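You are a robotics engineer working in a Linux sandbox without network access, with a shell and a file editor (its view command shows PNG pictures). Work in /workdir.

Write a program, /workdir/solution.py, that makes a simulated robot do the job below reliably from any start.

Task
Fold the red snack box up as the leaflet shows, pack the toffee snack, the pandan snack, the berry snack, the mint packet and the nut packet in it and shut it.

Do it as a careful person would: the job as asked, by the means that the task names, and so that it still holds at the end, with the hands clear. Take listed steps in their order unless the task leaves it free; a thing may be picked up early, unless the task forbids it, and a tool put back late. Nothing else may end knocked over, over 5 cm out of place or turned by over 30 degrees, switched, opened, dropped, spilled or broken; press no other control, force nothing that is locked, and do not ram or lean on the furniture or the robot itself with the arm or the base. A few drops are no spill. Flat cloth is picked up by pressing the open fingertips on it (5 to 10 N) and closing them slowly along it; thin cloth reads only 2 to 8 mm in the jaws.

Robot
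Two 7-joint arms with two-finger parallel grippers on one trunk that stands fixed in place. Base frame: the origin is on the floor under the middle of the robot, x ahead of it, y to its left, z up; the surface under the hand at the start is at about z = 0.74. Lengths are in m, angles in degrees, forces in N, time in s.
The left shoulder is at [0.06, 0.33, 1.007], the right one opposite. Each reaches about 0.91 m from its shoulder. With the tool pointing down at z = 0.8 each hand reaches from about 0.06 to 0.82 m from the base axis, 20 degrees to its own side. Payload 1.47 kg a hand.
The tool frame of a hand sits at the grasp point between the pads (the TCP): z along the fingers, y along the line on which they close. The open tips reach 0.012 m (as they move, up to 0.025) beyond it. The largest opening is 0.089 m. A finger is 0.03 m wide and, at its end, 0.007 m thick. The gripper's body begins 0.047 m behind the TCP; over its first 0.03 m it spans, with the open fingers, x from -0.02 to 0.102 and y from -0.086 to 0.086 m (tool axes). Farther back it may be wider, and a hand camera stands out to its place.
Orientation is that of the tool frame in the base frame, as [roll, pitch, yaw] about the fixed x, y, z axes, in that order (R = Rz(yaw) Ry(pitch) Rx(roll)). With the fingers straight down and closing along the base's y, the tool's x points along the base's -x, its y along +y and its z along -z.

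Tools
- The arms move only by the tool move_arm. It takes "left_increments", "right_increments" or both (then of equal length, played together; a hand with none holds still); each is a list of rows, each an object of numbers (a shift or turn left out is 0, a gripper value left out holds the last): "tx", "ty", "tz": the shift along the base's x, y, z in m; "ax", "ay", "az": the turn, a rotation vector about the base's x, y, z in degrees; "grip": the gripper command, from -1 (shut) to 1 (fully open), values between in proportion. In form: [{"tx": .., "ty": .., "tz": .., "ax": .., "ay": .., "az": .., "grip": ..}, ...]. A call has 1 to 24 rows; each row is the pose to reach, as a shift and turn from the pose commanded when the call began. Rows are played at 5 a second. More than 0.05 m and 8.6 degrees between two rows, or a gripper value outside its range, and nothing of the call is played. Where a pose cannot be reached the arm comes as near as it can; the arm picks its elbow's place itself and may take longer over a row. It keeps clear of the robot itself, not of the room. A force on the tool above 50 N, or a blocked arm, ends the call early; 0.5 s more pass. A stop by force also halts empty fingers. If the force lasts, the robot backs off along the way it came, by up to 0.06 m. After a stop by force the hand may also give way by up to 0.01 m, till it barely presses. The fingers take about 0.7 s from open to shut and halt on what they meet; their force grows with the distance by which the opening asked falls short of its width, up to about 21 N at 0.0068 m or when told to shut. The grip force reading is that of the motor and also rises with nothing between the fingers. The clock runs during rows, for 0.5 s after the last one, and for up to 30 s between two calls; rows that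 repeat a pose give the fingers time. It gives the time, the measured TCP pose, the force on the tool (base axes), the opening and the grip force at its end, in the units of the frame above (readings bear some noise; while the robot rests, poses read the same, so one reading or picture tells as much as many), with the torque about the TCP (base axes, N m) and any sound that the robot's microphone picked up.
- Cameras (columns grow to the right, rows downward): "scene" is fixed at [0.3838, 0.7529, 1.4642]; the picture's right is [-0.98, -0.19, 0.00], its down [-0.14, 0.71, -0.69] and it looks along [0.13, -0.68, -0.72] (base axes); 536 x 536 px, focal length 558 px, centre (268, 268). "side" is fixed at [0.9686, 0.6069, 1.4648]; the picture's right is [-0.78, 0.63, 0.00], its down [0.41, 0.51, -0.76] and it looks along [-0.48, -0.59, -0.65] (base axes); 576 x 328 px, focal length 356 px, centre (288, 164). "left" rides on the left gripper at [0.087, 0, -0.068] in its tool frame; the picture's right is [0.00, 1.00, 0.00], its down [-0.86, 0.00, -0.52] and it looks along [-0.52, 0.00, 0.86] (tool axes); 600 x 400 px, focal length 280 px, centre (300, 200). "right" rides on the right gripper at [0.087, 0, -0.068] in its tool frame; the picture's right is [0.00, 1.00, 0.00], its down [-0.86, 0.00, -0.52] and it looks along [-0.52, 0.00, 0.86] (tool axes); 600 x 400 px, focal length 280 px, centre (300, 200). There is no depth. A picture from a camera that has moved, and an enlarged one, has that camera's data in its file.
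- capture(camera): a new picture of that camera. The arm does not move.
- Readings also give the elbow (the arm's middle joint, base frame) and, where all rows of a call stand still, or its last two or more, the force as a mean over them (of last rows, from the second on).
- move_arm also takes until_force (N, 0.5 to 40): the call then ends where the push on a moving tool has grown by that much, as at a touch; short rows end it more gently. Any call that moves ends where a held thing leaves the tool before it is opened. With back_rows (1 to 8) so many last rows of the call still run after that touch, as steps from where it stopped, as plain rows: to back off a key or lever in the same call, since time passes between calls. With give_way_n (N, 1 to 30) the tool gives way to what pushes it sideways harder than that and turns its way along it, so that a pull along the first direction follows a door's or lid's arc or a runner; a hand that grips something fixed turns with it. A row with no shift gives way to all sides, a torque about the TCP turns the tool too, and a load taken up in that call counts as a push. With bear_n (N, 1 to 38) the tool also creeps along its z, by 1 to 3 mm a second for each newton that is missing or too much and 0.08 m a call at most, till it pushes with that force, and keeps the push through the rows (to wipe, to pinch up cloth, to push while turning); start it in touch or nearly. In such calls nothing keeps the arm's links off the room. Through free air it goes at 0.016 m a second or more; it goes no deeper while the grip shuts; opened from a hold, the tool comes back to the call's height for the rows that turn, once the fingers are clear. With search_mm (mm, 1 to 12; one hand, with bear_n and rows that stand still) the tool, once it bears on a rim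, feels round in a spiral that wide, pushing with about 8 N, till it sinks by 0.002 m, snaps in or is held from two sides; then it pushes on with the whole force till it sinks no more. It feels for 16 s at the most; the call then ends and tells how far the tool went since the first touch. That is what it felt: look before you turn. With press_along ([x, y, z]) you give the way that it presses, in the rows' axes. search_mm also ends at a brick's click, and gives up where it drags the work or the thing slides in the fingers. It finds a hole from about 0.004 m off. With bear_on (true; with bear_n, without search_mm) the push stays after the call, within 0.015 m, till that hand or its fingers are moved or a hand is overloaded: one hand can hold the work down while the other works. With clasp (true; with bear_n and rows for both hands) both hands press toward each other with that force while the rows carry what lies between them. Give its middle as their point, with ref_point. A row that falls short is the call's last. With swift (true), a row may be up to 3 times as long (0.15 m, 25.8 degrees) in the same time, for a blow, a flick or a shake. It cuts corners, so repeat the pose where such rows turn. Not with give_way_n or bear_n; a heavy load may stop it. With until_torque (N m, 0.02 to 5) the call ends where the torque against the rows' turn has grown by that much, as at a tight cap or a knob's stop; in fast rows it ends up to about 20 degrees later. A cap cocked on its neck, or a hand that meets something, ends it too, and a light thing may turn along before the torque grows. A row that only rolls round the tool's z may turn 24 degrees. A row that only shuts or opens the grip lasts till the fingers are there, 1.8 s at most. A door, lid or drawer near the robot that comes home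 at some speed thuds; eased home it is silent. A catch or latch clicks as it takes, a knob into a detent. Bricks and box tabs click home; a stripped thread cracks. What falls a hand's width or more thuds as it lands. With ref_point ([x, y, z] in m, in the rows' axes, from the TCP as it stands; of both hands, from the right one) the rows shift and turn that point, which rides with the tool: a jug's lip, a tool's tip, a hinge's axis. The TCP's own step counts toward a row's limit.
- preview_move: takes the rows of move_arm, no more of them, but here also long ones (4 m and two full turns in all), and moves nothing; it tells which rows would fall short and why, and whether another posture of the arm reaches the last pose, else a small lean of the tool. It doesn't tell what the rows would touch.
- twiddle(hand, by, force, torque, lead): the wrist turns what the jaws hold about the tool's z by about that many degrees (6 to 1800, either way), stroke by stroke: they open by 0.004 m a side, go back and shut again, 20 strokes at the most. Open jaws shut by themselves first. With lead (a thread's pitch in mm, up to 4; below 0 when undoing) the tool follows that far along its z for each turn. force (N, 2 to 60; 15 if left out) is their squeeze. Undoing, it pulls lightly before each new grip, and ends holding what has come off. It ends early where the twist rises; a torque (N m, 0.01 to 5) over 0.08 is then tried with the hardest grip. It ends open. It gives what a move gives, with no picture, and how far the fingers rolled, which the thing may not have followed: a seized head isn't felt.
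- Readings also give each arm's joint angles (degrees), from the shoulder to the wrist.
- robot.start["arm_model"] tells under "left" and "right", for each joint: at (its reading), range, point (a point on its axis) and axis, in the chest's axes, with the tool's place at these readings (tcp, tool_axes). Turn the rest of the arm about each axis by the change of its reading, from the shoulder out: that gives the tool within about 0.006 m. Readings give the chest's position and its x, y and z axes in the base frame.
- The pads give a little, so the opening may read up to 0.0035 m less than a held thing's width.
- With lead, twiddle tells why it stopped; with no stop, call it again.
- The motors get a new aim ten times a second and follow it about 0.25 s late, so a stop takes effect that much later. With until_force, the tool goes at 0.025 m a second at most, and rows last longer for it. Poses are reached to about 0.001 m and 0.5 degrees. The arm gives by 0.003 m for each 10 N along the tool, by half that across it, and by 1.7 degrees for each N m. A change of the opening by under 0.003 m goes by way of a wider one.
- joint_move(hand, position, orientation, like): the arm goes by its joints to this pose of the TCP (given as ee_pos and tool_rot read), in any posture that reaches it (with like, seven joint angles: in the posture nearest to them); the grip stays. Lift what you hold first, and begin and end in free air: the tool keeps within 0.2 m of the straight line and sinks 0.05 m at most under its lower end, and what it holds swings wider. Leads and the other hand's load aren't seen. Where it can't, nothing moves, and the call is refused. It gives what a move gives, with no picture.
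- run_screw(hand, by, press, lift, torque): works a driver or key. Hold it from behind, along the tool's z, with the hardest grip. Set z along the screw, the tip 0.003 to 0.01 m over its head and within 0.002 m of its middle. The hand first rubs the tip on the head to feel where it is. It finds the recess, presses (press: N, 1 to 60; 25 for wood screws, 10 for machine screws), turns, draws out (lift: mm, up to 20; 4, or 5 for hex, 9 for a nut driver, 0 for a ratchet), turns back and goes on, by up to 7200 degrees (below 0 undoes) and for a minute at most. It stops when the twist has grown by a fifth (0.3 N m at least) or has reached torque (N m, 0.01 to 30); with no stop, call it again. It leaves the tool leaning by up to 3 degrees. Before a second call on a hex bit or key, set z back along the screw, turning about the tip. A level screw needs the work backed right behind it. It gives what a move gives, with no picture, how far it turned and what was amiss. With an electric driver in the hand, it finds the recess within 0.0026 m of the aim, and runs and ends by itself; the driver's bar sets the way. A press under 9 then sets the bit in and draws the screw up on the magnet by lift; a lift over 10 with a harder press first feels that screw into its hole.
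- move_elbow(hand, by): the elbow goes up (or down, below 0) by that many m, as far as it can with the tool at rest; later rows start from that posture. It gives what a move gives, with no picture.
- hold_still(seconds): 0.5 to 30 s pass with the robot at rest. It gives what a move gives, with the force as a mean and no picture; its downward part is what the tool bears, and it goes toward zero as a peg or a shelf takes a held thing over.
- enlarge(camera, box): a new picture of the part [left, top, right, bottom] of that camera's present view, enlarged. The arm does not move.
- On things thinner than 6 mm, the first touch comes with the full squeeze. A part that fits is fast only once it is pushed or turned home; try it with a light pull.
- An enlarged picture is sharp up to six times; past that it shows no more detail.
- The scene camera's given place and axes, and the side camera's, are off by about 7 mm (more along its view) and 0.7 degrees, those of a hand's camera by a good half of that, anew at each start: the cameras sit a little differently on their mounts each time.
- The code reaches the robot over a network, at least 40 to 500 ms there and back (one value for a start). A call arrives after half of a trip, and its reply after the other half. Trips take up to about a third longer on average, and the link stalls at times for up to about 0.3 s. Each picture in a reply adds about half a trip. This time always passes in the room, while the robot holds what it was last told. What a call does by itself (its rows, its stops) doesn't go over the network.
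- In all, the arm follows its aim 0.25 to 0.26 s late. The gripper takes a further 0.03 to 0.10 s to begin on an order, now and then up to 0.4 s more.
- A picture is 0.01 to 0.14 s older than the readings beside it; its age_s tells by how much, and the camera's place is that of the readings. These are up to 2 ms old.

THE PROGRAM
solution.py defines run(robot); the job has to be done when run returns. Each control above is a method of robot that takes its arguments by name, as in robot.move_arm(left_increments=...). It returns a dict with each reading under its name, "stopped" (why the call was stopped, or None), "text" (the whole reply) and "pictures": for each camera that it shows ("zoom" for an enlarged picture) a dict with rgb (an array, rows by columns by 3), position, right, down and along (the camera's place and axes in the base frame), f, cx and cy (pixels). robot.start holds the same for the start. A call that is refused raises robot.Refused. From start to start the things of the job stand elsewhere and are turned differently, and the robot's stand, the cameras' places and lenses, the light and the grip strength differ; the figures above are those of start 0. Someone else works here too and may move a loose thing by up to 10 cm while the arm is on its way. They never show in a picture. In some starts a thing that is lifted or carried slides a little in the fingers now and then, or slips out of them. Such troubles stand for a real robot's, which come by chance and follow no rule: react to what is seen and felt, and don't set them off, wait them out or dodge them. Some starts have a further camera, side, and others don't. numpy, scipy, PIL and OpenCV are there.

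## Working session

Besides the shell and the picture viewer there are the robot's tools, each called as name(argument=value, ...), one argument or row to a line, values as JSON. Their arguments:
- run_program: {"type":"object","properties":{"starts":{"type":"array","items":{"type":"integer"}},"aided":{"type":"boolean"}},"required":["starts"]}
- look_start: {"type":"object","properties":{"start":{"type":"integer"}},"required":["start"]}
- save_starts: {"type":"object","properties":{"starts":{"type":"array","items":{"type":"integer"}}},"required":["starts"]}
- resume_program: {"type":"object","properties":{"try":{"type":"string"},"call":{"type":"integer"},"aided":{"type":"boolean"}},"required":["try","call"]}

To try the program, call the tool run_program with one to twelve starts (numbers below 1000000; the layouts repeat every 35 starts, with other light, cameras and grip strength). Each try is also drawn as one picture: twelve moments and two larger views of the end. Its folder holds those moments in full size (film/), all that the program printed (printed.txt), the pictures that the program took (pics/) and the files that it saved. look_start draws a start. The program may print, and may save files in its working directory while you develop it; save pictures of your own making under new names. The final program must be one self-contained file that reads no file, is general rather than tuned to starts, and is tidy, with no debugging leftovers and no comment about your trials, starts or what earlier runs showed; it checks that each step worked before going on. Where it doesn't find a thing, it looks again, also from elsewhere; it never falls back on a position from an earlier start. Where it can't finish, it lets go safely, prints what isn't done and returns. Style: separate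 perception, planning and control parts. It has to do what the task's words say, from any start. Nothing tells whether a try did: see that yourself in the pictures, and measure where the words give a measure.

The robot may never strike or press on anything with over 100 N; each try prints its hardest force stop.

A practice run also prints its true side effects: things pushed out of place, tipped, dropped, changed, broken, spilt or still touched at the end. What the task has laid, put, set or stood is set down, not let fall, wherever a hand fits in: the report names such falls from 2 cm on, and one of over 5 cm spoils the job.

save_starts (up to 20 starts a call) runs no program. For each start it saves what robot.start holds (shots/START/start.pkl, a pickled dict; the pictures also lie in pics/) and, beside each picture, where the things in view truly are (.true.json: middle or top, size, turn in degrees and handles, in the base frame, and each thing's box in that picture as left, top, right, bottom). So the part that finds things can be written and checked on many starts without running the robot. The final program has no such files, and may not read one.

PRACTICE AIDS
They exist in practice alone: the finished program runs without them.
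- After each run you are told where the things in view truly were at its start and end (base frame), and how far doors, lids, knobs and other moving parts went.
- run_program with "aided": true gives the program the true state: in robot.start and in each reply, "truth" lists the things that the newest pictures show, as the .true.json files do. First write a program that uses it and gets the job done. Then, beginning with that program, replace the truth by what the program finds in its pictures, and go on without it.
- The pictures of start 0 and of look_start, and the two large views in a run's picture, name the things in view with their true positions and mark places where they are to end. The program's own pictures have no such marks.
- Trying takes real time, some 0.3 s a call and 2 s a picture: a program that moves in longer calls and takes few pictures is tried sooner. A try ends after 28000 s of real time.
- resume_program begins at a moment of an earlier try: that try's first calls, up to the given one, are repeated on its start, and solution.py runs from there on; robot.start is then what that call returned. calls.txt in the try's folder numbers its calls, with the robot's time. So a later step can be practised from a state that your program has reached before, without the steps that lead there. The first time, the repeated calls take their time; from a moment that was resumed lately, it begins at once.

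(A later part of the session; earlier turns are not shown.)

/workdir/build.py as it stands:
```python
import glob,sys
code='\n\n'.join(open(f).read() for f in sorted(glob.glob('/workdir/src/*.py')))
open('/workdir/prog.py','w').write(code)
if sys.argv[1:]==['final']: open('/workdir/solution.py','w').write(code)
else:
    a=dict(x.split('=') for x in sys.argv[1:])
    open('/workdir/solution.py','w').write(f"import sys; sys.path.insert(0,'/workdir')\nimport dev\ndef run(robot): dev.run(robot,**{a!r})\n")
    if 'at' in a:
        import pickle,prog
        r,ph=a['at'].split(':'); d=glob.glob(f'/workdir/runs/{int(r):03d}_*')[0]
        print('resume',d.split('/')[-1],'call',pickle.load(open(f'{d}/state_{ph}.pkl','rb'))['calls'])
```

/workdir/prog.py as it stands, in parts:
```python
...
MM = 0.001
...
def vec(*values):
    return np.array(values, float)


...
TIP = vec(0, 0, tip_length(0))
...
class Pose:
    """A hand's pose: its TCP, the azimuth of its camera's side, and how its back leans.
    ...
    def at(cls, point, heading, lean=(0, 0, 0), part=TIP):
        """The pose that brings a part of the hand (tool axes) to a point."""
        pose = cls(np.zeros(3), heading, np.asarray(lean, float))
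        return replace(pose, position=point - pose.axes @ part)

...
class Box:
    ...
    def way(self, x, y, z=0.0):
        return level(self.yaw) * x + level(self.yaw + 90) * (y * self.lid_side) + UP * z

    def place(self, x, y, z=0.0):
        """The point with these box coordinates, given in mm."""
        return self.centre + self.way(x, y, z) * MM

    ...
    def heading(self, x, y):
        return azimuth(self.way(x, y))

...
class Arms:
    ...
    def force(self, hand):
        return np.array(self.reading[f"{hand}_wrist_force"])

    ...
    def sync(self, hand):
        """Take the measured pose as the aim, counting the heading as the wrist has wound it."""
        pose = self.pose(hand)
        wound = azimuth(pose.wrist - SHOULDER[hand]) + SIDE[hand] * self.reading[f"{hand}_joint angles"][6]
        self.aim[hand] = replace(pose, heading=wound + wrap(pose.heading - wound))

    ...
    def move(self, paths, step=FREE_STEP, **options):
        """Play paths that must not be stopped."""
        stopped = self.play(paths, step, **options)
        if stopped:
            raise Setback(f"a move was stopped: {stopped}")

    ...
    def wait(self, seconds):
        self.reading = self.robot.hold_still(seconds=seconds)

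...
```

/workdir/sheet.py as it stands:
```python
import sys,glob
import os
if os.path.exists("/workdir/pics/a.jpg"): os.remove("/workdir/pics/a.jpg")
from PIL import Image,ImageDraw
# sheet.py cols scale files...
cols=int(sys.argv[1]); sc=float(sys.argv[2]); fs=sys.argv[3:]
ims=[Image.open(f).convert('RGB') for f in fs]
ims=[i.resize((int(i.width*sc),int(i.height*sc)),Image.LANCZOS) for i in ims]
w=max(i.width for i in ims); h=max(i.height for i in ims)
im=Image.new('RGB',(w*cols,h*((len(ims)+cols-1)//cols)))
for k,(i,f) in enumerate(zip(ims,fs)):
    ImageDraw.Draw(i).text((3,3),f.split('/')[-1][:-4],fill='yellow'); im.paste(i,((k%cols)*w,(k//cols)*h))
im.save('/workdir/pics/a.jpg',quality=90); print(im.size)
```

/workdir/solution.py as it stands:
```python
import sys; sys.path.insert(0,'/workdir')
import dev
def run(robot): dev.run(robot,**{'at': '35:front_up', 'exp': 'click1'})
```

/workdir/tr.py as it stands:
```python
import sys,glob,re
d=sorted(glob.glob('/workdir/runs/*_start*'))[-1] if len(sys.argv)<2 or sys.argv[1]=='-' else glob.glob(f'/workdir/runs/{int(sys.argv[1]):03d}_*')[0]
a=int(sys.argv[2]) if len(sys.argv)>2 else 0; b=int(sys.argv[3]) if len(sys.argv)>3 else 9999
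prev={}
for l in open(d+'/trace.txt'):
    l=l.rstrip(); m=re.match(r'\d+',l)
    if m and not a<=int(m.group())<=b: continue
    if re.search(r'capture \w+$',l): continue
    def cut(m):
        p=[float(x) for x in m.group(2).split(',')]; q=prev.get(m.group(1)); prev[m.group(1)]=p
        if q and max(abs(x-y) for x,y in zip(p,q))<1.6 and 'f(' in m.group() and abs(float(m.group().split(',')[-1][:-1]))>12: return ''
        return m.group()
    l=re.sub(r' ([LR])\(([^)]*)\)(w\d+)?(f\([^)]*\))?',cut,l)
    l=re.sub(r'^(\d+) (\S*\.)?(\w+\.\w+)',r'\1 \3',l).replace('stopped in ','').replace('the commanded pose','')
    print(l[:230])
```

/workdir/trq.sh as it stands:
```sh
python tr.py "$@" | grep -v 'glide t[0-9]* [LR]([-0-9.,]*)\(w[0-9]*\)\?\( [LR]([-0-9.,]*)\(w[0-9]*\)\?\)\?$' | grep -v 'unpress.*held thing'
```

resume_program(
  try="035_start3",
  call=121,
  aided=true,
)

```text
start 3: the program ran to its end; ended at 259 s after 9 calls; force stops 0; side effects: snack box is still touched; snack box inner is still touched; picture: runs/036_start3/film.png
truly, at the start (base frame, m): red snack box middle [0.57, -0.011, 0.741], turned 8.0 degrees; toffee snack middle [0.435, -0.213, 0.749], turned -6.0 degrees; red snack box inside top [0.57, -0.009, 0.743], turned 8.0 degrees; pandan snack middle [0.514, -0.358, 0.749], turned -91.0 degrees; berry snack middle [0.667, -0.256, 0.749], turned 157.0 degrees; mint packet middle [0.499, 0.465, 0.749], turned 154.0 degrees; nut packet middle [0.58, 0.44, 0.75], turned 95.0 degrees; red snack box left front ear middle [0.469, -0.134, 0.741], turned to -0.0 degrees (shut 90.0, open 0.0); red snack box left lid wing middle [0.432, 0.186, 0.741], turned to 0.0 degrees (shut 90.0, open 0.0); red snack box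 left back ear middle [0.437, 0.079, 0.741], turned to 0.0 degrees (shut 90.0, open 0.0); red snack box left side middle [0.453, -0.028, 0.741], turned to 0.0 degrees (shut 90.0, open 0.0); red snack box wall top middle [0.59, -0.147, 0.741], turned to -0.0 degrees (shut 90.0, open 0.0); red snack box inner wall middle [0.595, -0.176, 0.741], turned to -0.0 degrees (shut 90.0, open 0.0); red snack box front wall middle [0.586, -0.118, 0.741], turned to -0.0 degrees (shut 90.0, open 0.0); red snack box lid middle [0.539, 0.198, 0.741], turned to 0.0 degrees (shut 90.0, open 0.0); red snack box back wall middle [0.554, 0.097, 0.741], turned to -0.0 degrees (shut 90.0, open 0.0)
truly, at the end (base frame, m): red snack box middle [0.435, -0.081, 0.741], turned 1.0 degrees; toffee snack middle [0.658, -0.36, 0.749], turned -89.0 degrees; red snack box inside top [0.435, -0.079, 0.743], turned 1.0 degrees; pandan snack middle [0.501, -0.43, 0.749], turned -90.0 degrees; berry snack middle [0.667, -0.256, 0.749], turned 157.0 degrees; mint packet middle [0.499, 0.465, 0.749], turned 154.0 degrees; nut packet middle [0.58, 0.44, 0.75], turned 95.0 degrees; red snack box inner wall middle [0.436, -0.15, 0.773], turned to 100.9 degrees (shut 90.0, open 0.0); red snack box front wall middle [0.436, -0.163, 0.768], turned to 88.7 degrees (shut 90.0, open 0.0); red snack box wall top middle [0.436, -0.16, 0.796], turned to 62.4 degrees (shut 90.0, open 0.0); red snack box right front ear middle [0.498, -0.158, 0.768], turned to 89.5 degrees (shut 90.0, open 0.0); red snack box left front ear middle [0.374, -0.16, 0.768], turned to 89.5 degrees (shut 90.0, open 0.0); red snack box right back ear middle [0.496, 0.001, 0.768], turned to 84.5 degrees (shut 90.0, open 0.0); red snack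 box left back ear middle [0.371, 0.0, 0.768], turned to 83.5 degrees (shut 90.0, open 0.0); red snack box back wall middle [0.433, 0.027, 0.742], turned to 0.3 degrees (shut 90.0, open 0.0); red snack box right side middle [0.526, -0.079, 0.768], turned to 89.9 degrees (shut 90.0, open 0.0)
truly, parts that move: red snack box left front ear turns from 90 (shut) to 0 (open) degrees: -0 at the start, -23 to 142.7 on the way, 89.5 at the end; red snack box left lid wing turns from 90 (shut) to 0 (open) degrees: 0 at the start, 0 to 0.4 on the way, 0.4 at the end; red snack box left back ear turns from 90 (shut) to 0 (open) degrees: 0 at the start, -23 to 146 on the way, 83.5 at the end; red snack box left side turns from 90 (shut) to 0 (open) degrees: 0 at the start, 0 to 87.2 on the way, 83.2 at the end; red snack box wall top turns from 90 (shut) to 0 (open) degrees: -0 at the start, -0 to 74.1 on the way, 62.4 at the end; red snack box inner wall turns from 90 (shut) to 0 (open) degrees: -0 at the start, -0 to 113.3 on the way, 100.9 at the end; red snack box front wall turns from 90 (shut) to 0 (open) degrees: -0 at the start, -0 to 91.2 on the way, 88.7 at the end; red snack box lid turns from 90 (shut) to 0 (open) degrees: 0 at the start, -0.1 to 0 on the way, -0.1 at the end
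```

```bash
cd /workdir; sh trq.sh
```

```text
122  capture right I=113 T=64 F=90 rfe=90 lfe=90 rs=90
123  t253 L(2,19,7.4)w52f(-2.9,0.9,24.1) R(2,-59,17.7)f(0.8,3.6,1.8) I=113 T=67 F=90
124  t254 R(3,-59,15.0)f(-1.3,6.1,3.0) I=113 F=90 T=67
125  t255 R(3,-59,14.3)f(-1.3,9.8,4.4) I=113 F=90 T=67
126  t256 R(4,-59,12.2)f(-1.4,11.2,4.9) I=113 F=90 T=67
128  t258 R(3,-46,10.6)f(-0.9,-5.6,-0.4) I=101 F=89 T=62
```

```bash
cd /workdir; cat >> exps.py <<'E'
def over4(job,spy):
    arms, box = job.arms, job.box; spy.watch='F T I rfe rs'.split()
    hand, holder = box.front_hand, box.lid_hand
    P=lambda y,z,lean,x: Pose.at(box.place(0,y,z),box.heading(0,-1),box.way(0,-1)*lean,TIP+vec(x*MM,0,0))
    arms.move({hand:[P(-95,104,0,0),P(-45,104,0,0)]},0.006)
    spy.capture(camera=hand)
    for p in ((-45,96,0,0),(-35,84,0,0),(-28,70,3,0),(-41,55,8,15),(-41,42,8,15),(-48,29,5,15),(-61,20,0,15),(-72,17,0,15),(-80,12,0,15)):
        arms.move({hand:[P(*p)]},0.004)
        if np.linalg.norm(arms.force(hand))>28: return
    arms.move({hand:[P(-55,20,0,15),P(-55,85,0,15)]},0.01)
    spy.capture(camera=hand)
E
python build.py at=35:front_up exp=over4
```

```text
resume 035_start3 call 106
```

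resume_program(
  try="035_start3",
  call=106,
  aided=true,
)

```text
start 3: the program ran to its end; ended at 252 s after 14 calls; force stops 0; side effects: snack box is still touched; picture: runs/037_start3/film.png
truly, at the start (base frame, m): red snack box middle [0.57, -0.011, 0.741], turned 8.0 degrees; toffee snack middle [0.435, -0.213, 0.749], turned -6.0 degrees; red snack box inside top [0.57, -0.009, 0.743], turned 8.0 degrees; pandan snack middle [0.514, -0.358, 0.749], turned -91.0 degrees; berry snack middle [0.667, -0.256, 0.749], turned 157.0 degrees; mint packet middle [0.499, 0.465, 0.749], turned 154.0 degrees; nut packet middle [0.58, 0.44, 0.75], turned 95.0 degrees; red snack box left front ear middle [0.469, -0.134, 0.741], turned to -0.0 degrees (shut 90.0, open 0.0); red snack box left lid wing middle [0.432, 0.186, 0.741], turned to 0.0 degrees (shut 90.0, open 0.0); red snack box left back ear middle [0.437, 0.079, 0.741], turned to 0.0 degrees (shut 90.0, open 0.0); red snack box left side middle [0.453, -0.028, 0.741], turned to 0.0 degrees (shut 90.0, open 0.0); red snack box wall top middle [0.59, -0.147, 0.741], turned to -0.0 degrees (shut 90.0, open 0.0); red snack box inner wall middle [0.595, -0.176, 0.741], turned to -0.0 degrees (shut 90.0, open 0.0); red snack box front wall middle [0.586, -0.118, 0.741], turned to -0.0 degrees (shut 90.0, open 0.0); red snack box lid middle [0.539, 0.198, 0.741], turned to 0.0 degrees (shut 90.0, open 0.0); red snack box back wall middle [0.554, 0.097, 0.741], turned to -0.0 degrees (shut 90.0, open 0.0)
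truly, at the end (base frame, m): red snack box middle [0.434, -0.08, 0.741], turned 1.0 degrees; toffee snack middle [0.658, -0.36, 0.749], turned -89.0 degrees; red snack box inside top [0.434, -0.078, 0.743], turned 1.0 degrees; pandan snack middle [0.501, -0.43, 0.749], turned -90.0 degrees; berry snack middle [0.667, -0.256, 0.749], turned 157.0 degrees; mint packet middle [0.499, 0.465, 0.749], turned 154.0 degrees; nut packet middle [0.58, 0.44, 0.75], turned 95.0 degrees; red snack box inner wall middle [0.436, -0.176, 0.804], turned to 63.2 degrees (shut 90.0, open 0.0); red snack box right back ear middle [0.497, 0.002, 0.769], turned to 84.5 degrees (shut 90.0, open 0.0); red snack box left back ear middle [0.37, 0.001, 0.769], turned to 83.5 degrees (shut 90.0, open 0.0); red snack box back wall middle [0.433, 0.028, 0.742], turned to 0.3 degrees (shut 90.0, open 0.0); red snack box right side middle [0.527, -0.079, 0.768], turned to 87.1 degrees (shut 90.0, open 0.0); red snack box left side middle [0.342, -0.081, 0.768], turned to 87.7 degrees (shut 90.0, open 0.0); red snack box wall top middle [0.436, -0.197, 0.785], turned to 31.3 degrees (shut 90.0, open 0.0); red snack box front wall middle [0.436, -0.179, 0.762], turned to 49.4 degrees (shut 90.0, open 0.0); red snack box right front ear middle [0.499, -0.16, 0.769], turned to 84.7 degrees (shut 90.0, open 0.0)
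truly, parts that move: red snack box left front ear turns from 90 (shut) to 0 (open) degrees: -0 at the start, -23 to 142.7 on the way, 90 at the end; red snack box left lid wing turns from 90 (shut) to 0 (open) degrees: 0 at the start, 0 to 0.4 on the way, 0.4 at the end; red snack box left back ear turns from 90 (shut) to 0 (open) degrees: 0 at the start, -23 to 146 on the way, 83.5 at the end; red snack box left side turns from 90 (shut) to 0 (open) degrees: 0 at the start, 0 to 87.7 on the way, 87.7 at the end; red snack box wall top turns from 90 (shut) to 0 (open) degrees: -0 at the start, -0 to 63.6 on the way, 31.3 at the end; red snack box inner wall turns from 90 (shut) to 0 (open) degrees: -0 at the start, -0 to 120 on the way, 63.2 at the end; red snack box front wall turns from 90 (shut) to 0 (open) degrees: -0 at the start, -0 to 91.1 on the way, 49.4 at the end; red snack box lid turns from 90 (shut) to 0 (open) degrees: 0 at the start, -0.1 to 0 on the way, -0.1 at the end
```

```bash
cd /workdir; sh trq.sh
```

```text
107  t234 L(1,20,7.3)w53f(-4.1,3.2,28.3) R(2,-43,107.2)f(-0.3,-0.8,3.2) I=12 T=14 rs=79 F=91 rfe=94
109  t235 R(3,-40,102.8)f(-1.0,0.8,8.0) I=15 T=25 rs=79 F=85 rfe=88
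110  t237 R(3,-31,88.4)f(-2.4,1.0,4.1) I=15 T=51 rs=79 F=80 rfe=87
111  t239 R(4,-24,75.2)f(-0.3,1.5,5.9) I=19 T=64 F=79 rs=81 rfe=90
112  t240 R(3,-22,61.8)f(0.9,1.8,4.3) I=45 T=56 F=80 rs=83 rfe=89
113  t242 R(3,-22,49.5)f(1.1,1.9,4.4) I=57 T=56 F=81 rfe=88 rs=86 lfe=88
114  t244 R(4,-29,36.2)f(0.7,2.0,4.9) I=78 T=52 F=84 rfe=89 rs=88
115  t246 R(5,-41,27.2)f(-0.9,-0.5,6.3) I=98 T=52 F=87 rfe=89 rs=89
116  t247 R(3,-53,20.4)f(1.7,3.9,-0.9) I=113 T=56 F=90 rfe=90 rs=89
117  t248 R(4,-58,16.3)f(-1.4,6.0,2.7) I=120 T=59 F=90 rfe=90 rs=89
118  t251 R(2,-39,87.1) I=63 rs=87 ls=88 T=31 F=49 rfe=85
```

```bash
cd /workdir; cat >> exps.py <<'E'
def click2(job,spy):
    arms, box = job.arms, job.box; spy.watch='F T I'.split(); spy.calls=117
    hand, holder = box.front_hand, box.lid_hand
    P=lambda y,z,lean,x: Pose.at(box.place(0,y,z),box.heading(0,-1),box.way(0,-1)*lean,TIP+vec(x*MM,0,0))
    Q=lambda y,z: Pose.at(box.place(0,y,z),box.heading(1,0))
    arms.aim[hand]=replace(P(-80,12,0,15),heading=arms.aim[hand].heading)
    arms.move({hand:[P(-74,28,0,15)]},0.005)
    arms.move({hand:[Q(-59,28)]})
    arms.move({hand:[Q(-65,28)]},0.003)
    spy.capture(camera=hand); spy.enlarge(camera='scene',box=[380,160,470,250])
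    for z in (23,19,16,13,10,7,4,1):
        arms.move({hand:[Q(-65,z)]},0.002)
        if np.linalg.norm(arms.force(hand))>32: break
    spy.capture(camera=hand)
    arms.move({hand:[Q(-60,25),Q(-45,25)]},0.005)
    spy.capture(camera=hand)
E
python build.py at=35:front_up exp=click2
```

```text
resume 035_start3 call 106
```

resume_program(
  try="037_start3",
  call=117,
  aided=true,
)

```text
start 3: the program ran to its end; ended at 269 s after 17 calls; force stops 0; side effects: snack box is still touched; snack box inner is still touched; picture: runs/038_start3/film.png
truly, at the start (base frame, m): red snack box middle [0.57, -0.011, 0.741], turned 8.0 degrees; toffee snack middle [0.435, -0.213, 0.749], turned -6.0 degrees; red snack box inside top [0.57, -0.009, 0.743], turned 8.0 degrees; pandan snack middle [0.514, -0.358, 0.749], turned -91.0 degrees; berry snack middle [0.667, -0.256, 0.749], turned 157.0 degrees; mint packet middle [0.499, 0.465, 0.749], turned 154.0 degrees; nut packet middle [0.58, 0.44, 0.75], turned 95.0 degrees; red snack box left front ear middle [0.469, -0.134, 0.741], turned to -0.0 degrees (shut 90.0, open 0.0); red snack box left lid wing middle [0.432, 0.186, 0.741], turned to 0.0 degrees (shut 90.0, open 0.0); red snack box left back ear middle [0.437, 0.079, 0.741], turned to 0.0 degrees (shut 90.0, open 0.0); red snack box left side middle [0.453, -0.028, 0.741], turned to 0.0 degrees (shut 90.0, open 0.0); red snack box wall top middle [0.59, -0.147, 0.741], turned to -0.0 degrees (shut 90.0, open 0.0); red snack box inner wall middle [0.595, -0.176, 0.741], turned to -0.0 degrees (shut 90.0, open 0.0); red snack box front wall middle [0.586, -0.118, 0.741], turned to -0.0 degrees (shut 90.0, open 0.0); red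 snack box lid middle [0.539, 0.198, 0.741], turned to 0.0 degrees (shut 90.0, open 0.0); red snack box back wall middle [0.554, 0.097, 0.741], turned to -0.0 degrees (shut 90.0, open 0.0)
truly, at the end (base frame, m): red snack box middle [0.435, -0.081, 0.741], turned 1.0 degrees; toffee snack middle [0.658, -0.36, 0.749], turned -89.0 degrees; red snack box inside top [0.435, -0.079, 0.743], turned 1.0 degrees; pandan snack middle [0.501, -0.43, 0.749], turned -90.0 degrees; berry snack middle [0.667, -0.256, 0.749], turned 157.0 degrees; mint packet middle [0.499, 0.465, 0.749], turned 154.0 degrees; nut packet middle [0.58, 0.44, 0.75], turned 95.0 degrees; red snack box inner wall middle [0.436, -0.144, 0.779], turned to 96.9 degrees (shut 90.0, open 0.0); red snack box wall top middle [0.436, -0.163, 0.797], turned to 46.5 degrees (shut 90.0, open 0.0); red snack box front wall middle [0.436, -0.164, 0.768], turned to 86.2 degrees (shut 90.0, open 0.0); red snack box right front ear middle [0.499, -0.158, 0.769], turned to 89.3 degrees (shut 90.0, open 0.0); red snack box left front ear middle [0.373, -0.16, 0.769], turned to 89.3 degrees (shut 90.0, open 0.0); red snack box right back ear middle [0.496, 0.001, 0.768], turned to 84.5 degrees (shut 90.0, open 0.0); red snack box left back ear middle [0.371, 0.0, 0.768], turned to 83.5 degrees (shut 90.0, open 0.0); red snack box back wall middle [0.433, 0.027, 0.742], turned to 0.3 degrees (shut 90.0, open 0.0); red snack box right side middle [0.527, -0.079, 0.768], turned to 88.9 degrees (shut 90.0, open 0.0)
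truly, parts that move: red snack box left front ear turns from 90 (shut) to 0 (open) degrees: -0 at the start, -0 to 90 on the way, 89.3 at the end; red snack box left lid wing turns from 90 (shut) to 0 (open) degrees: 0 at the start, 0 to 0 on the way, 0 at the end; red snack box left back ear turns from 90 (shut) to 0 (open) degrees: 0 at the start, 0 to 83.5 on the way, 83.5 at the end; red snack box left side turns from 90 (shut) to 0 (open) degrees: 0 at the start, 0 to 83.1 on the way, 83.1 at the end; red snack box wall top turns from 90 (shut) to 0 (open) degrees: -0 at the start, -0 to 64 on the way, 46.5 at the end; red snack box inner wall turns from 90 (shut) to 0 (open) degrees: -0 at the start, -0 to 121.1 on the way, 96.9 at the end; red snack box front wall turns from 90 (shut) to 0 (open) degrees: -0 at the start, -0 to 91.1 on the way, 86.2 at the end; red snack box lid turns from 90 (shut) to 0 (open) degrees: 0 at the start, 0 to 0 on the way, 0 at the end
```

```bash
cd /workdir; sh trq.sh
```

```text
118  t250 L(2,20,7.4)w52f(-2.4,1.5,26.4) R(1,-54,29.2)f(0.2,4.2,-1.0) T=54 I=115 F=90 rfe=90 lfe=90 rs=89
119  t253 R(2,-54,31.3)f(-1.5,2.3,3.1) I=104 T=52 F=88
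120  t254 R(2,-58,29.6)f(-2.1,7.7,-1.1) T=48 I=120 F=90
122  enlarge scene
123  t257 R(3,-60,28.3)f(-1.6,6.6,3.8) T=53 I=121 F=90
124  t258 R(4,-59,22.7)f(0.1,4.0,3.5) I=121 T=54 F=90
125  t259 R(3,-59,19.6)f(0.3,2.9,2.5) I=121 T=55 F=90
126  t260 R(3,-60,16.9)f(1.6,4.3,2.7) I=121 T=55 F=90
127  t262 R(3,-60,15.4)f(-2.0,5.3,6.9) I=120 F=90 T=56
128  t263 R(4,-59,14.4)f(-2.7,5.1,10.8) I=117 F=90 T=58
129  t264 I=114 F=90 T=60
130  t265 I=109 F=90 T=64
132  t268 R(3,-45,26.9)f(1.1,-1.7,1.5) I=97 T=46 F=86
```

```bash
cd /workdir; awk '$1>=127 && $1<=131' runs/038_start3/trace.txt | cut -c1-200; ls runs/038_start3/pics; python sheet.py 2 0.9 $(ls runs/038_start3/pics/*.png | sort | head -3)
```

```text
127  t262 L(2,20,7.5)w52f(-1.5,-0.5,26.2) R(3,-60,15.4)f(-2.0,5.3,6.9) I=120 F=90 T=56
128  t263 L(2,20,7.5)w52f(-2.3,-0.4,25.5) R(4,-59,14.4)f(-2.7,5.1,10.8) I=117 F=90 T=58
129  t264 L(2,19,7.5)w52f(-1.1,-0.4,25.9) R(5,-58,13.0)f(-1.9,6.2,13.1) I=114 F=90 T=60
130  t265 L(2,19,7.5)w52f(-1.8,-0.7,25.6) R(5,-57,11.8)f(-3.3,5.7,16.2) I=109 F=90 T=64
131  capture right
158_right.json
158_right.png
160_zoom.json
160_zoom.png
169_right.json
169_right.png
171_right.json
171_right.png
173_scene.json
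173_scene.png
(1080, 964)
```

View /workdir/pics/a.jpg

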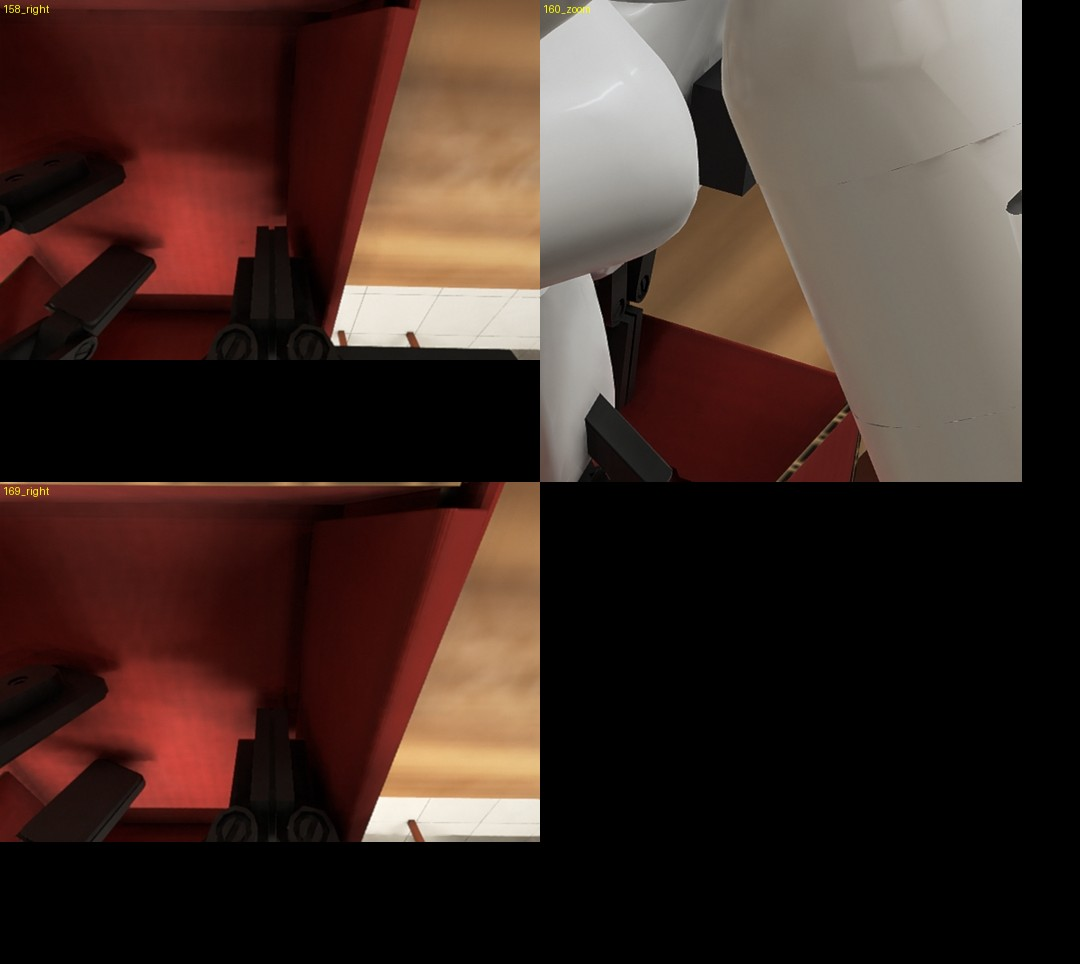

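```bash
cd /workdir; cat >> exps.py <<'E'
def over5(job,spy):
    arms, box = job.arms, job.box; spy.watch='F T I rfe rs'.split()
    hand, holder = box.front_hand, box.lid_hand
    P=lambda y,z,lean,x: Pose.at(box.place(0,y,z),box.heading(0,-1),box.way(0,-1)*lean,TIP+vec(x*MM,0,0))
    arms.move({hand:[P(-95,104,0,0),P(-45,104,0,0)]},0.006)
    spy.capture(camera=hand)
    for p in ((-48,96,0,0),(-72,84,0,0),(-70,72,0,0),(-62,63,0,0)):
        arms.move({hand:[P(*p)]},0.004)
    arms.wait(3)
    for p in ((-56,72,0,0),(-36,72,0,0),(-22,63,5,0),(-37,52,8,15),(-39,40,8,15),(-48,29,5,15),(-61,20,0,15),(-72,17,0,15),(-77,13,0,15),(-80,9,0,15)):
        arms.move({hand:[P(*p)]},0.004)
        if np.linalg.norm(arms.force(hand))>28: return
    arms.move({hand:[P(-55,20,0,15)]},0.01)
    spy.capture(camera=hand)
E
python build.py at=35:front_up exp=over5
```

```text
resume 035_start3 call 106
```

resume_program(
  try="035_start3",
  call=106,
  aided=true,
)

```text
start 3: the program ran to its end; ended at 262 s after 20 calls; force stops 0; side effects: snack box is still touched; picture: runs/039_start3/film.png
truly, at the start (base frame, m): red snack box middle [0.57, -0.011, 0.741], turned 8.0 degrees; toffee snack middle [0.435, -0.213, 0.749], turned -6.0 degrees; red snack box inside top [0.57, -0.009, 0.743], turned 8.0 degrees; pandan snack middle [0.514, -0.358, 0.749], turned -91.0 degrees; berry snack middle [0.667, -0.256, 0.749], turned 157.0 degrees; mint packet middle [0.499, 0.465, 0.749], turned 154.0 degrees; nut packet middle [0.58, 0.44, 0.75], turned 95.0 degrees; red snack box left front ear middle [0.469, -0.134, 0.741], turned to -0.0 degrees (shut 90.0, open 0.0); red snack box left lid wing middle [0.432, 0.186, 0.741], turned to 0.0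 degrees (shut 90.0, open 0.0); red snack box left back ear middle [0.437, 0.079, 0.741], turned to 0.0 degrees (shut 90.0, open 0.0); red snack box left side middle [0.453, -0.028, 0.741], turned to 0.0 degrees (shut 90.0, open 0.0); red snack box wall top middle [0.59, -0.147, 0.741], turned to -0.0 degrees (shut 90.0, open 0.0); red snack box inner wall middle [0.595, -0.176, 0.741], turned to -0.0 degrees (shut 90.0, open 0.0); red snack box front wall middle [0.586, -0.118, 0.741], turned to -0.0 degrees (shut 90.0, open 0.0); red snack box lid middle [0.539, 0.198, 0.741], turned to 0.0 degrees (shut 90.0, open 0.0); red snack box back wall middle [0.554, 0.097, 0.741], turned to -0.0 degrees (shut 90.0, open 0.0)
truly, at the end (base frame, m): red snack box middle [0.435, -0.08, 0.741], turned 1.0 degrees; toffee snack middle [0.658, -0.36, 0.749], turned -89.0 degrees; red snack box inside top [0.435, -0.078, 0.743], turned 1.0 degrees; pandan snack middle [0.501, -0.43, 0.749], turned -90.0 degrees; berry snack middle [0.667, -0.256, 0.749], turned 157.0 degrees; mint packet middle [0.499, 0.465, 0.749], turned 154.0 degrees; nut packet middle [0.58, 0.44, 0.75], turned 95.0 degrees; red snack box front wall middle [0.436, -0.179, 0.761], turned to 48.0 degrees (shut 90.0, open 0.0); red snack box inner wall middle [0.436, -0.189, 0.813], turned to 5.0 degrees (shut 90.0, open 0.0); red snack box wall top middle [0.436, -0.196, 0.784], turned to 52.5 degrees (shut 90.0, open 0.0); red snack box right front ear middle [0.504, -0.163, 0.773], turned to 78.6 degrees (shut 90.0, open 0.0); red snack box left front ear middle [0.369, -0.163, 0.772], turned to 81.6 degrees (shut 90.0, open 0.0); red snack box back wall middle [0.433, 0.028, 0.742], turned to 0.2 degrees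 (shut 90.0, open 0.0); red snack box right back ear middle [0.501, 0.002, 0.773], turned to 84.5 degrees (shut 90.0, open 0.0); red snack box left back ear middle [0.367, 0.001, 0.772], turned to 83.5 degrees (shut 90.0, open 0.0); red snack box right side middle [0.531, -0.079, 0.768], turned to 80.1 degrees (shut 90.0, open 0.0)
truly, parts that move: red snack box left front ear turns from 90 (shut) to 0 (open) degrees: -0 at the start, -0 to 82.8 on the way, 81.6 at the end; red snack box left lid wing turns from 90 (shut) to 0 (open) degrees: 0 at the start, 0 to 0 on the way, 0 at the end; red snack box left back ear turns from 90 (shut) to 0 (open) degrees: 0 at the start, 0 to 83.5 on the way, 83.5 at the end; red snack box left side turns from 90 (shut) to 0 (open) degrees: 0 at the start, 0 to 81.3 on the way, 81.1 at the end; red snack box wall top turns from 90 (shut) to 0 (open) degrees: -0 at the start, -0 to 93.2 on the way, 52.5 at the end; red snack box inner wall turns from 90 (shut) to 0 (open) degrees: -0 at the start, -0 to 17.3 on the way, 5 at the end; red snack box front wall turns from 90 (shut) to 0 (open) degrees: -0 at the start, -0 to 91.1 on the way, 48 at the end; red snack box lid turns from 90 (shut) to 0 (open) degrees: 0 at the start, 0 to 0 on the way, 0 at the end
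```

```bash
cd /workdir; sh trq.sh
```

```text
107  t234 L(1,20,7.3)w53f(-4.1,3.2,28.3) R(2,-43,107.2)f(-0.3,-0.8,3.2) I=12 T=14 rs=79 F=91 rfe=94
109  t236 R(3,-44,101.2)f(-1.3,0.3,6.9) I=17 T=31 rs=79 F=80 rfe=87
110  t238 R(3,-69,88.3)f(-0.6,0.3,4.3) I=17 T=63 F=49 rs=79 rfe=79
111  t239 R(3,-68,75.5)f(-0.6,0.0,3.8) I=17 T=82 F=39 rfe=79 lfe=82 rs=79
112  t241 R(4,-59,67.9)f(0.6,-0.7,5.7) I=17 T=92 F=42 rfe=84 rs=80
113 wait t245 R(4,-58,67.8)f(0.6,0.1,5.1) I=16 T=93 F=42 rfe=84 rs=80
114  t246 R(1,-55,73.1)f(-1.0,0.1,1.9) I=12 T=89 F=47 rfe=79 rs=80
115  t248 R(3,-35,73.4) I=5 T=52 rs=80 F=48 rfe=79
116  t250 R(3,-21,64.1) I=5 rs=80 F=48 T=52 rfe=79
117  t251 R(3,-22,56.2) I=5 F=48 T=52 rs=80 rfe=79
118  t253 R(4,-23,44.9)f(-1.5,0.3,2.2) I=5 F=48 T=52 rfe=79 rs=80
119  t255 R(3,-32,32.5)f(-0.8,-1.9,2.4) F=48 I=5 T=52 rfe=79 rs=80
120  t256 R(2,-45,22.8)f(-0.2,-4.7,4.0) F=48 I=5 T=52 rfe=79 rs=80
121  t258 R(3,-56,17.8) F=48 T=52 I=5 rfe=79 rs=80
122  t259 R(3,-61,14.2) F=48 T=52 I=5 rfe=79 rs=80
123  t260 R(3,-64,10.3) F=48 T=52 I=5 rfe=79 rs=80
124  t261 R(2,-45,17.2)f(-0.8,-9.2,-6.0) F=48 I=5 T=52 rfe=79 rs=80
```

```bash
cd /workdir; cat >> exps.py <<'E'
def over6(job,spy):
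    arms, box = job.arms, job.box; spy.watch='F T I rfe rs'.split()
    hand, holder = box.front_hand, box.lid_hand
    P=lambda y,z,lean,x: Pose.at(box.place(0,y,z),box.heading(0,-1),box.way(0,-1)*lean,TIP+vec(x*MM,0,0))
    arms.move({hand:[P(-95,104,0,0),P(-55,104,0,0),P(-59,96,0,0),P(-82,84,0,0),P(-82,72,0,0),P(-78,62,0,0)]},0.004)
    arms.wait(3); spy.capture(camera=hand)
    for p in ((-62,69,0,0),(-42,70,0,0),(-30,63,5,0),(-43,52,8,15),(-43,40,8,15),(-50,29,5,15),(-61,20,0,15),(-72,17,0,15),(-77,13,0,15),(-80,9,0,15)):
        arms.move({hand:[P(*p)]},0.004)
        if np.linalg.norm(arms.force(hand))>28: return
    arms.move({hand:[P(-55,20,0,15)]},0.01)
    spy.capture(camera=hand)
E
python build.py at=35:front_up exp=over6
```

```text
resume 035_start3 call 106
```

resume_program(
  try="035_start3",
  call=106,
  aided=true,
)

```text
start 3: the program ran to its end; ended at 253 s after 11 calls; force stops 0; side effects: snack box is still touched; snack box inner is still touched; picture: runs/040_start3/film.png
truly, at the start (base frame, m): red snack box middle [0.57, -0.011, 0.741], turned 8.0 degrees; toffee snack middle [0.435, -0.213, 0.749], turned -6.0 degrees; red snack box inside top [0.57, -0.009, 0.743], turned 8.0 degrees; pandan snack middle [0.514, -0.358, 0.749], turned -91.0 degrees; berry snack middle [0.667, -0.256, 0.749], turned 157.0 degrees; mint packet middle [0.499, 0.465, 0.749], turned 154.0 degrees; nut packet middle [0.58, 0.44, 0.75], turned 95.0 degrees; red snack box left front ear middle [0.469, -0.134, 0.741], turned to -0.0 degrees (shut 90.0, open 0.0); red snack box left lid wing middle [0.432, 0.186, 0.741], turned to 0.0 degrees (shut 90.0, open 0.0); red snack box left back ear middle [0.437, 0.079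, 0.741], turned to 0.0 degrees (shut 90.0, open 0.0); red snack box left side middle [0.453, -0.028, 0.741], turned to 0.0 degrees (shut 90.0, open 0.0); red snack box wall top middle [0.59, -0.147, 0.741], turned to -0.0 degrees (shut 90.0, open 0.0); red snack box inner wall middle [0.595, -0.176, 0.741], turned to -0.0 degrees (shut 90.0, open 0.0); red snack box front wall middle [0.586, -0.118, 0.741], turned to -0.0 degrees (shut 90.0, open 0.0); red snack box lid middle [0.539, 0.198, 0.741], turned to 0.0 degrees (shut 90.0, open 0.0); red snack box back wall middle [0.554, 0.097, 0.741], turned to -0.0 degrees (shut 90.0, open 0.0)
truly, at the end (base frame, m): red snack box middle [0.435, -0.08, 0.741], turned 1.0 degrees; toffee snack middle [0.658, -0.36, 0.749], turned -89.0 degrees; red snack box inside top [0.435, -0.078, 0.743], turned 1.0 degrees; pandan snack middle [0.501, -0.43, 0.749], turned -90.0 degrees; berry snack middle [0.667, -0.256, 0.749], turned 157.0 degrees; mint packet middle [0.499, 0.465, 0.749], turned 154.0 degrees; nut packet middle [0.58, 0.44, 0.75], turned 95.0 degrees; red snack box inner wall middle [0.435, -0.14, 0.79], turned to 57.0 degrees (shut 90.0, open 0.0); red snack box wall top middle [0.436, -0.168, 0.796], turned to 60.2 degrees (shut 90.0, open 0.0); red snack box front wall middle [0.436, -0.166, 0.768], turned to 80.4 degrees (shut 90.0, open 0.0); red snack box right back ear middle [0.495, 0.002, 0.767], turned to 84.5 degrees (shut 90.0, open 0.0); red snack box left back ear middle [0.372, 0.001, 0.767], turned to 83.5 degrees (shut 90.0, open 0.0); red snack box back wall middle [0.433, 0.028, 0.741], turned to 0.2 degrees (shut 90.0, open 0.0); red snack box right front ear middle [0.498, -0.151, 0.767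], turned to 103.2 degrees (shut 90.0, open 0.0); red snack box left front ear middle [0.374, -0.153, 0.767], turned to 102.7 degrees (shut 90.0, open 0.0); red snack box right side middle [0.525, -0.079, 0.768], turned to 92.0 degrees (shut 90.0, open 0.0)
truly, parts that move: red snack box left front ear turns from 90 (shut) to 0 (open) degrees: -0 at the start, -0 to 104.7 on the way, 102.7 at the end; red snack box left lid wing turns from 90 (shut) to 0 (open) degrees: 0 at the start, 0 to 0 on the way, 0 at the end; red snack box left back ear turns from 90 (shut) to 0 (open) degrees: 0 at the start, 0 to 83.5 on the way, 83.5 at the end; red snack box left side turns from 90 (shut) to 0 (open) degrees: 0 at the start, 0 to 81.3 on the way, 81 at the end; red snack box wall top turns from 90 (shut) to 0 (open) degrees: -0 at the start, -0 to 97.3 on the way, 60.2 at the end; red snack box inner wall turns from 90 (shut) to 0 (open) degrees: -0 at the start, -0 to 57 on the way, 57 at the end; red snack box front wall turns from 90 (shut) to 0 (open) degrees: -0 at the start, -0 to 80.4 on the way, 80.4 at the end; red snack box lid turns from 90 (shut) to 0 (open) degrees: 0 at the start, 0 to 0 on the way, 0 at the end
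```

```bash
cd /workdir; sh trq.sh
```

```text
107  t236 L(1,20,7.3)w53f(-4.0,3.3,28.1) R(4,-72,91.4)f(-0.5,0.7,4.2) I=17 T=57 F=56 rs=79 rfe=80
108  t238 R(4,-76,66.1)f(0.1,-0.4,5.5) I=16 T=96 F=33 rfe=80 lfe=82 rs=80
109 wait t242 R(4,-76,66.0)f(1.1,0.3,3.8) I=14 T=97 F=33 rfe=81 rs=80
111  t244 R(3,-60,71.4)f(-0.4,-0.3,1.7) I=11 T=91 F=51 rfe=84 rs=80
112  t246 R(3,-40,71.7)f(0.1,-1.4,2.0) I=10 T=85 F=65 rfe=92 rs=80
113  t248 R(3,-28,66.4)f(1.1,-0.3,3.4) I=10 T=85 F=75 rfe=107 rs=82 lfe=105
114  t249 R(3,-27,56.9)f(0.5,0.7,3.7) I=13 T=93 F=75 rfe=102 lfe=100 rs=90
115  t251 R(3,-25,51.8)f(-4.5,0.9,15.4) I=24 T=86 F=78 rfe=104 lfe=104 rs=92
116  t252 R(4,-25,46.7)f(-11.6,6.2,27.7) I=55 T=61 F=80 rfe=104 rs=92
```

```bash
cd /workdir; cat >> exps.py <<'E'
def click3(job,spy):
    arms, box = job.arms, job.box; spy.watch='F T I'.split(); spy.calls=126
    hand, holder = box.front_hand, box.lid_hand
    Q=lambda y,z: Pose.at(box.place(0,y,z),box.heading(1,0))
    arms.sync(hand); arms.aim[hand]=replace(Q(-65,13),heading=arms.aim[hand].heading)
    for y,z in ((-68,8),(-70,3),(-72,-1),(-73,-5),(-74,-8),(-75,-11),(-76,-14),(-77,-17)):
        arms.move({hand:[Q(y,z)]},0.002)
        if np.linalg.norm(arms.force(hand))>40: break
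    spy.capture(camera=hand)
    arms.move({hand:[Q(-62,22),Q(-45,25)]},0.005)
    spy.capture(camera=hand)
E
python build.py at=35:front_up exp=click3
```

```text
resume 035_start3 call 106
```

resume_program(
  try="038_start3",
  call=126,
  aided=true,
)

```text
start 3: the program ran to its end; ended at 278 s after 12 calls; force stops 0; side effects: snack box is still touched; snack box inner is still touched; picture: runs/041_start3/film.png
truly, at the start (base frame, m): red snack box middle [0.57, -0.011, 0.741], turned 8.0 degrees; toffee snack middle [0.435, -0.213, 0.749], turned -6.0 degrees; red snack box inside top [0.57, -0.009, 0.743], turned 8.0 degrees; pandan snack middle [0.514, -0.358, 0.749], turned -91.0 degrees; berry snack middle [0.667, -0.256, 0.749], turned 157.0 degrees; mint packet middle [0.499, 0.465, 0.749], turned 154.0 degrees; nut packet middle [0.58, 0.44, 0.75], turned 95.0 degrees; red snack box left front ear middle [0.469, -0.134, 0.741], turned to -0.0 degrees (shut 90.0, open 0.0); red snack box left lid wing middle [0.432, 0.186, 0.741], turned to 0.0 degrees (shut 90.0, open 0.0); red snack box left back ear middle [0.437, 0.079, 0.741], turned to 0.0 degrees (shut 90.0, open 0.0); red snack box left side middle [0.453, -0.028, 0.741], turned to 0.0 degrees (shut 90.0, open 0.0); red snack box wall top middle [0.59, -0.147, 0.741], turned to -0.0 degrees (shut 90.0, open 0.0); red snack box inner wall middle [0.595, -0.176, 0.741], turned to -0.0 degrees (shut 90.0, open 0.0); red snack box front wall middle [0.586, -0.118, 0.741], turned to -0.0 degrees (shut 90.0, open 0.0); red snack box lid middle [0.539, 0.198, 0.741], turned to 0.0 degrees (shut 90.0, open 0.0); red snack box back wall middle [0.554, 0.097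, 0.741], turned to -0.0 degrees (shut 90.0, open 0.0)
truly, at the end (base frame, m): red snack box middle [0.436, -0.091, 0.741], turned 4.0 degrees; toffee snack middle [0.658, -0.36, 0.749], turned -89.0 degrees; red snack box inside top [0.436, -0.089, 0.743], turned 4.0 degrees; pandan snack middle [0.501, -0.43, 0.749], turned -90.0 degrees; berry snack middle [0.667, -0.256, 0.749], turned 157.0 degrees; mint packet middle [0.499, 0.465, 0.749], turned 154.0 degrees; nut packet middle [0.58, 0.44, 0.75], turned 95.0 degrees; red snack box inner wall middle [0.441, -0.16, 0.774], turned to 111.6 degrees (shut 90.0, open 0.0); red snack box wall top middle [0.441, -0.17, 0.797], turned to 52.6 degrees (shut 90.0, open 0.0); red snack box front wall middle [0.441, -0.172, 0.768], turned to 89.2 degrees (shut 90.0, open 0.0); red snack box left back ear middle [0.368, -0.013, 0.768], turned to 83.2 degrees (shut 90.0, open 0.0); red snack box back wall middle [0.429, 0.018, 0.742], turned to 0.2 degrees (shut 90.0, open 0.0); red snack box right back ear middle [0.494, -0.006, 0.769], turned to 84.3 degrees (shut 90.0, open 0.0); red snack box left side middle [0.344, -0.096, 0.768], turned to 88.9 degrees (shut 90.0, open 0.0); red snack box right side middle [0.528, -0.085, 0.768], turned to 88.9 degrees (shut 90.0, open 0.0); red snack box lid middle [0.423, 0.12, 0.742], turned to -0.2 degrees (shut 90.0, open 0.0)
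truly, parts that move: red snack box left front ear turns from 90 (shut) to 0 (open) degrees: -0 at the start, -0 to 89.8 on the way, 89.6 at the end; red snack box left lid wing turns from 90 (shut) to 0 (open) degrees: 0 at the start, 0 to 0 on the way, 0 at the end; red snack box left back ear turns from 90 (shut) to 0 (open) degrees: 0 at the start, 0 to 83.5 on the way, 83.2 at the end; red snack box left side turns from 90 (shut) to 0 (open) degrees: 0 at the start, 0 to 89.1 on the way, 88.9 at the end; red snack box wall top turns from 90 (shut) to 0 (open) degrees: -0 at the start, -0 to 61.3 on the way, 52.6 at the end; red snack box inner wall turns from 90 (shut) to 0 (open) degrees: -0 at the start, -0 to 121.1 on the way, 111.6 at the end; red snack box front wall turns from 90 (shut) to 0 (open) degrees: -0 at the start, -0 to 90.5 on the way, 89.2 at the end; red snack box lid turns from 90 (shut) to 0 (open) degrees: 0 at the start, -0.4 to 0 on the way, -0.2 at the end
```

```bash
cd /workdir; cut -c1-200 runs/041_start3/trace.txt | sed 's/L([^)]*)w[0-9]*f([^)]*)//'
```

```text
127  t264  R(11,-65,17.5)f(11.0,-0.1,7.6) box[0.439, -0.089, 0.741]5/0 I=118 T=58 F=90 ls=89 rs=89
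128  t266  R(13,-64,15.6)f(9.3,1.3,13.8) I=117 T=58 F=90
129  t267  R(13,-64,14.7)f(10.9,3.0,18.2) I=117 F=90 T=58
130  t268  R(14,-63,12.9)f(11.8,2.5,20.0) I=117 F=90 T=58
131  t270  R(15,-63,11.5)f(10.8,4.4,22.5) I=116 F=90 T=59
132  t271  R(15,-63,10.2)f(9.6,6.8,25.3) I=116 F=90 T=59
133  t272  R(16,-64,6.2)f(10.1,8.0,24.2) I=119 F=90 T=61
134  t273  R(16,-63,5.0)f(9.1,7.2,27.3) I=118 F=90 T=61
135  capture right rfe=90 lfe=90
136  t277  R(6,-59,19.2)f(14.8,-22.4,-13.9) box[0.436, -0.091, 0.741]4/0 I=112 T=53 F=89
137  capture right
138  capture scene
```

```bash
cd /workdir; sed -i 's/    arms.sync(hand); arms.aim\[hand\]=replace(Q(-65,13),heading=arms.aim\[hand\].heading)/    arms.aim[hand]=Q(-65,13)/' exps.py; cat > trr.sh <<'E'
d=$(ls -d runs/*_start* | tail -1); cut -c1-220 $d/trace.txt | sed 's/[LR]([^)]*)w[0-9]*f([^)]*,[23][0-9]\.[0-9])//' | grep -v 'capture [a-z]*$'
E
python build.py at=35:front_up exp=click3
```

```text
resume 035_start3 call 106
```

resume_program(
  try="038_start3",
  call=126,
  aided=true,
)

```text
start 3: the program ran to its end; ended at 273 s after 10 calls; force stops 0; side effects: snack box is still touched; snack box inner is still touched; picture: runs/042_start3/film.png
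truly, at the start (base frame, m): red snack box middle [0.57, -0.011, 0.741], turned 8.0 degrees; toffee snack middle [0.435, -0.213, 0.749], turned -6.0 degrees; red snack box inside top [0.57, -0.009, 0.743], turned 8.0 degrees; pandan snack middle [0.514, -0.358, 0.749], turned -91.0 degrees; berry snack middle [0.667, -0.256, 0.749], turned 157.0 degrees; mint packet middle [0.499, 0.465, 0.749], turned 154.0 degrees; nut packet middle [0.58, 0.44, 0.75], turned 95.0 degrees; red snack box left front ear middle [0.469, -0.134, 0.741], turned to -0.0 degrees (shut 90.0, open 0.0); red snack box left lid wing middle [0.432, 0.186, 0.741], turned to 0.0 degrees (shut 90.0, open 0.0); red snack box left back ear middle [0.437, 0.079, 0.741], turned to 0.0 degrees (shut 90.0, open 0.0); red snack box left side middle [0.453, -0.028, 0.741], turned to 0.0 degrees (shut 90.0, open 0.0); red snack box wall top middle [0.59, -0.147, 0.741], turned to -0.0 degrees (shut 90.0, open 0.0); red snack box inner wall middle [0.595, -0.176, 0.741], turned to -0.0 degrees (shut 90.0, open 0.0); red snack box front wall middle [0.586, -0.118, 0.741], turned to -0.0 degrees (shut 90.0, open 0.0); red snack box lid middle [0.539, 0.198, 0.741], turned to 0.0 degrees (shut 90.0, open 0.0); red snack box back wall middle [0.554, 0.097, 0.741], turned to -0.0 degrees (shut 90.0, open 0.0)
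truly, at the end (base frame, m): red snack box middle [0.435, -0.082, 0.741], turned 1.0 degrees; toffee snack middle [0.658, -0.36, 0.749], turned -89.0 degrees; red snack box inside top [0.435, -0.08, 0.743], turned 1.0 degrees; pandan snack middle [0.501, -0.43, 0.749], turned -90.0 degrees; berry snack middle [0.667, -0.256, 0.749], turned 157.0 degrees; mint packet middle [0.499, 0.465, 0.749], turned 154.0 degrees; nut packet middle [0.58, 0.44, 0.75], turned 95.0 degrees; red snack box inner wall middle [0.436, -0.144, 0.78], turned to 91.0 degrees (shut 90.0, open 0.0); red snack box wall top middle [0.436, -0.165, 0.797], turned to 50.3 degrees (shut 90.0, open 0.0); red snack box front wall middle [0.436, -0.165, 0.768], turned to 85.8 degrees (shut 90.0, open 0.0); red snack box right front ear middle [0.499, -0.159, 0.769], turned to 89.3 degrees (shut 90.0, open 0.0); red snack box right back ear middle [0.497, 0.0, 0.768], turned to 84.5 degrees (shut 90.0, open 0.0); red snack box left back ear middle [0.371, -0.001, 0.768], turned to 83.5 degrees (shut 90.0, open 0.0); red snack box back wall middle [0.434, 0.027, 0.742], turned to 0.3 degrees (shut 90.0, open 0.0); red snack box right side middle [0.527, -0.08, 0.768], turned to 88.9 degrees (shut 90.0, open 0.0); red snack box left side middle [0.343, -0.083, 0.768], turned to 88.9 degrees (shut 90.0, open 0.0)
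truly, parts that move: red snack box left front ear turns from 90 (shut) to 0 (open) degrees: -0 at the start, -0 to -0 on the way, -0 at the end; red snack box left lid wing turns from 90 (shut) to 0 (open) degrees: 0 at the start, 0 to 0 on the way, 0 at the end; red snack box left back ear turns from 90 (shut) to 0 (open) degrees: 0 at the start, 0 to 83.5 on the way, 83.5 at the end; red snack box left side turns from 90 (shut) to 0 (open) degrees: 0 at the start, 0 to 89 on the way, 88.9 at the end; red snack box wall top turns from 90 (shut) to 0 (open) degrees: -0 at the start, -0 to 70.1 on the way, 50.3 at the end; red snack box inner wall turns from 90 (shut) to 0 (open) degrees: -0 at the start, -0 to 121.1 on the way, 91 at the end; red snack box front wall turns from 90 (shut) to 0 (open) degrees: -0 at the start, -0 to 90.5 on the way, 85.8 at the end; red snack box lid turns from 90 (shut) to 0 (open) degrees: 0 at the start, 0 to 0 on the way, 0 at the end
```

```bash
cd /workdir; sh trr.sh
```

```text
127  t262  R(3,-60,15.8)f(-4.1,8.1,9.7) I=120 T=57 F=90 rfe=90 rs=89 ls=89
128  t263  R(4,-60,13.9)f(-8.7,8.0,19.5) I=107 F=90 T=70
129  t264  R(5,-60,13.6)f(-10.1,10.6,26.0) I=107 F=90 T=70
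130  t266  R(6,-59,12.3)f(-9.3,11.9,31.1) I=107 F=90 T=70
131  t267  R(7,-59,12.2)f(-11.3,12.5,35.3) I=107 F=90 T=70
132  t268  R(7,-59,12.1)f(-12.7,14.5,39.8) I=107 F=90 T=70
134  t272  R(3,-45,27.7)f(-0.6,-3.9,0.5) I=91 T=50 F=86
```

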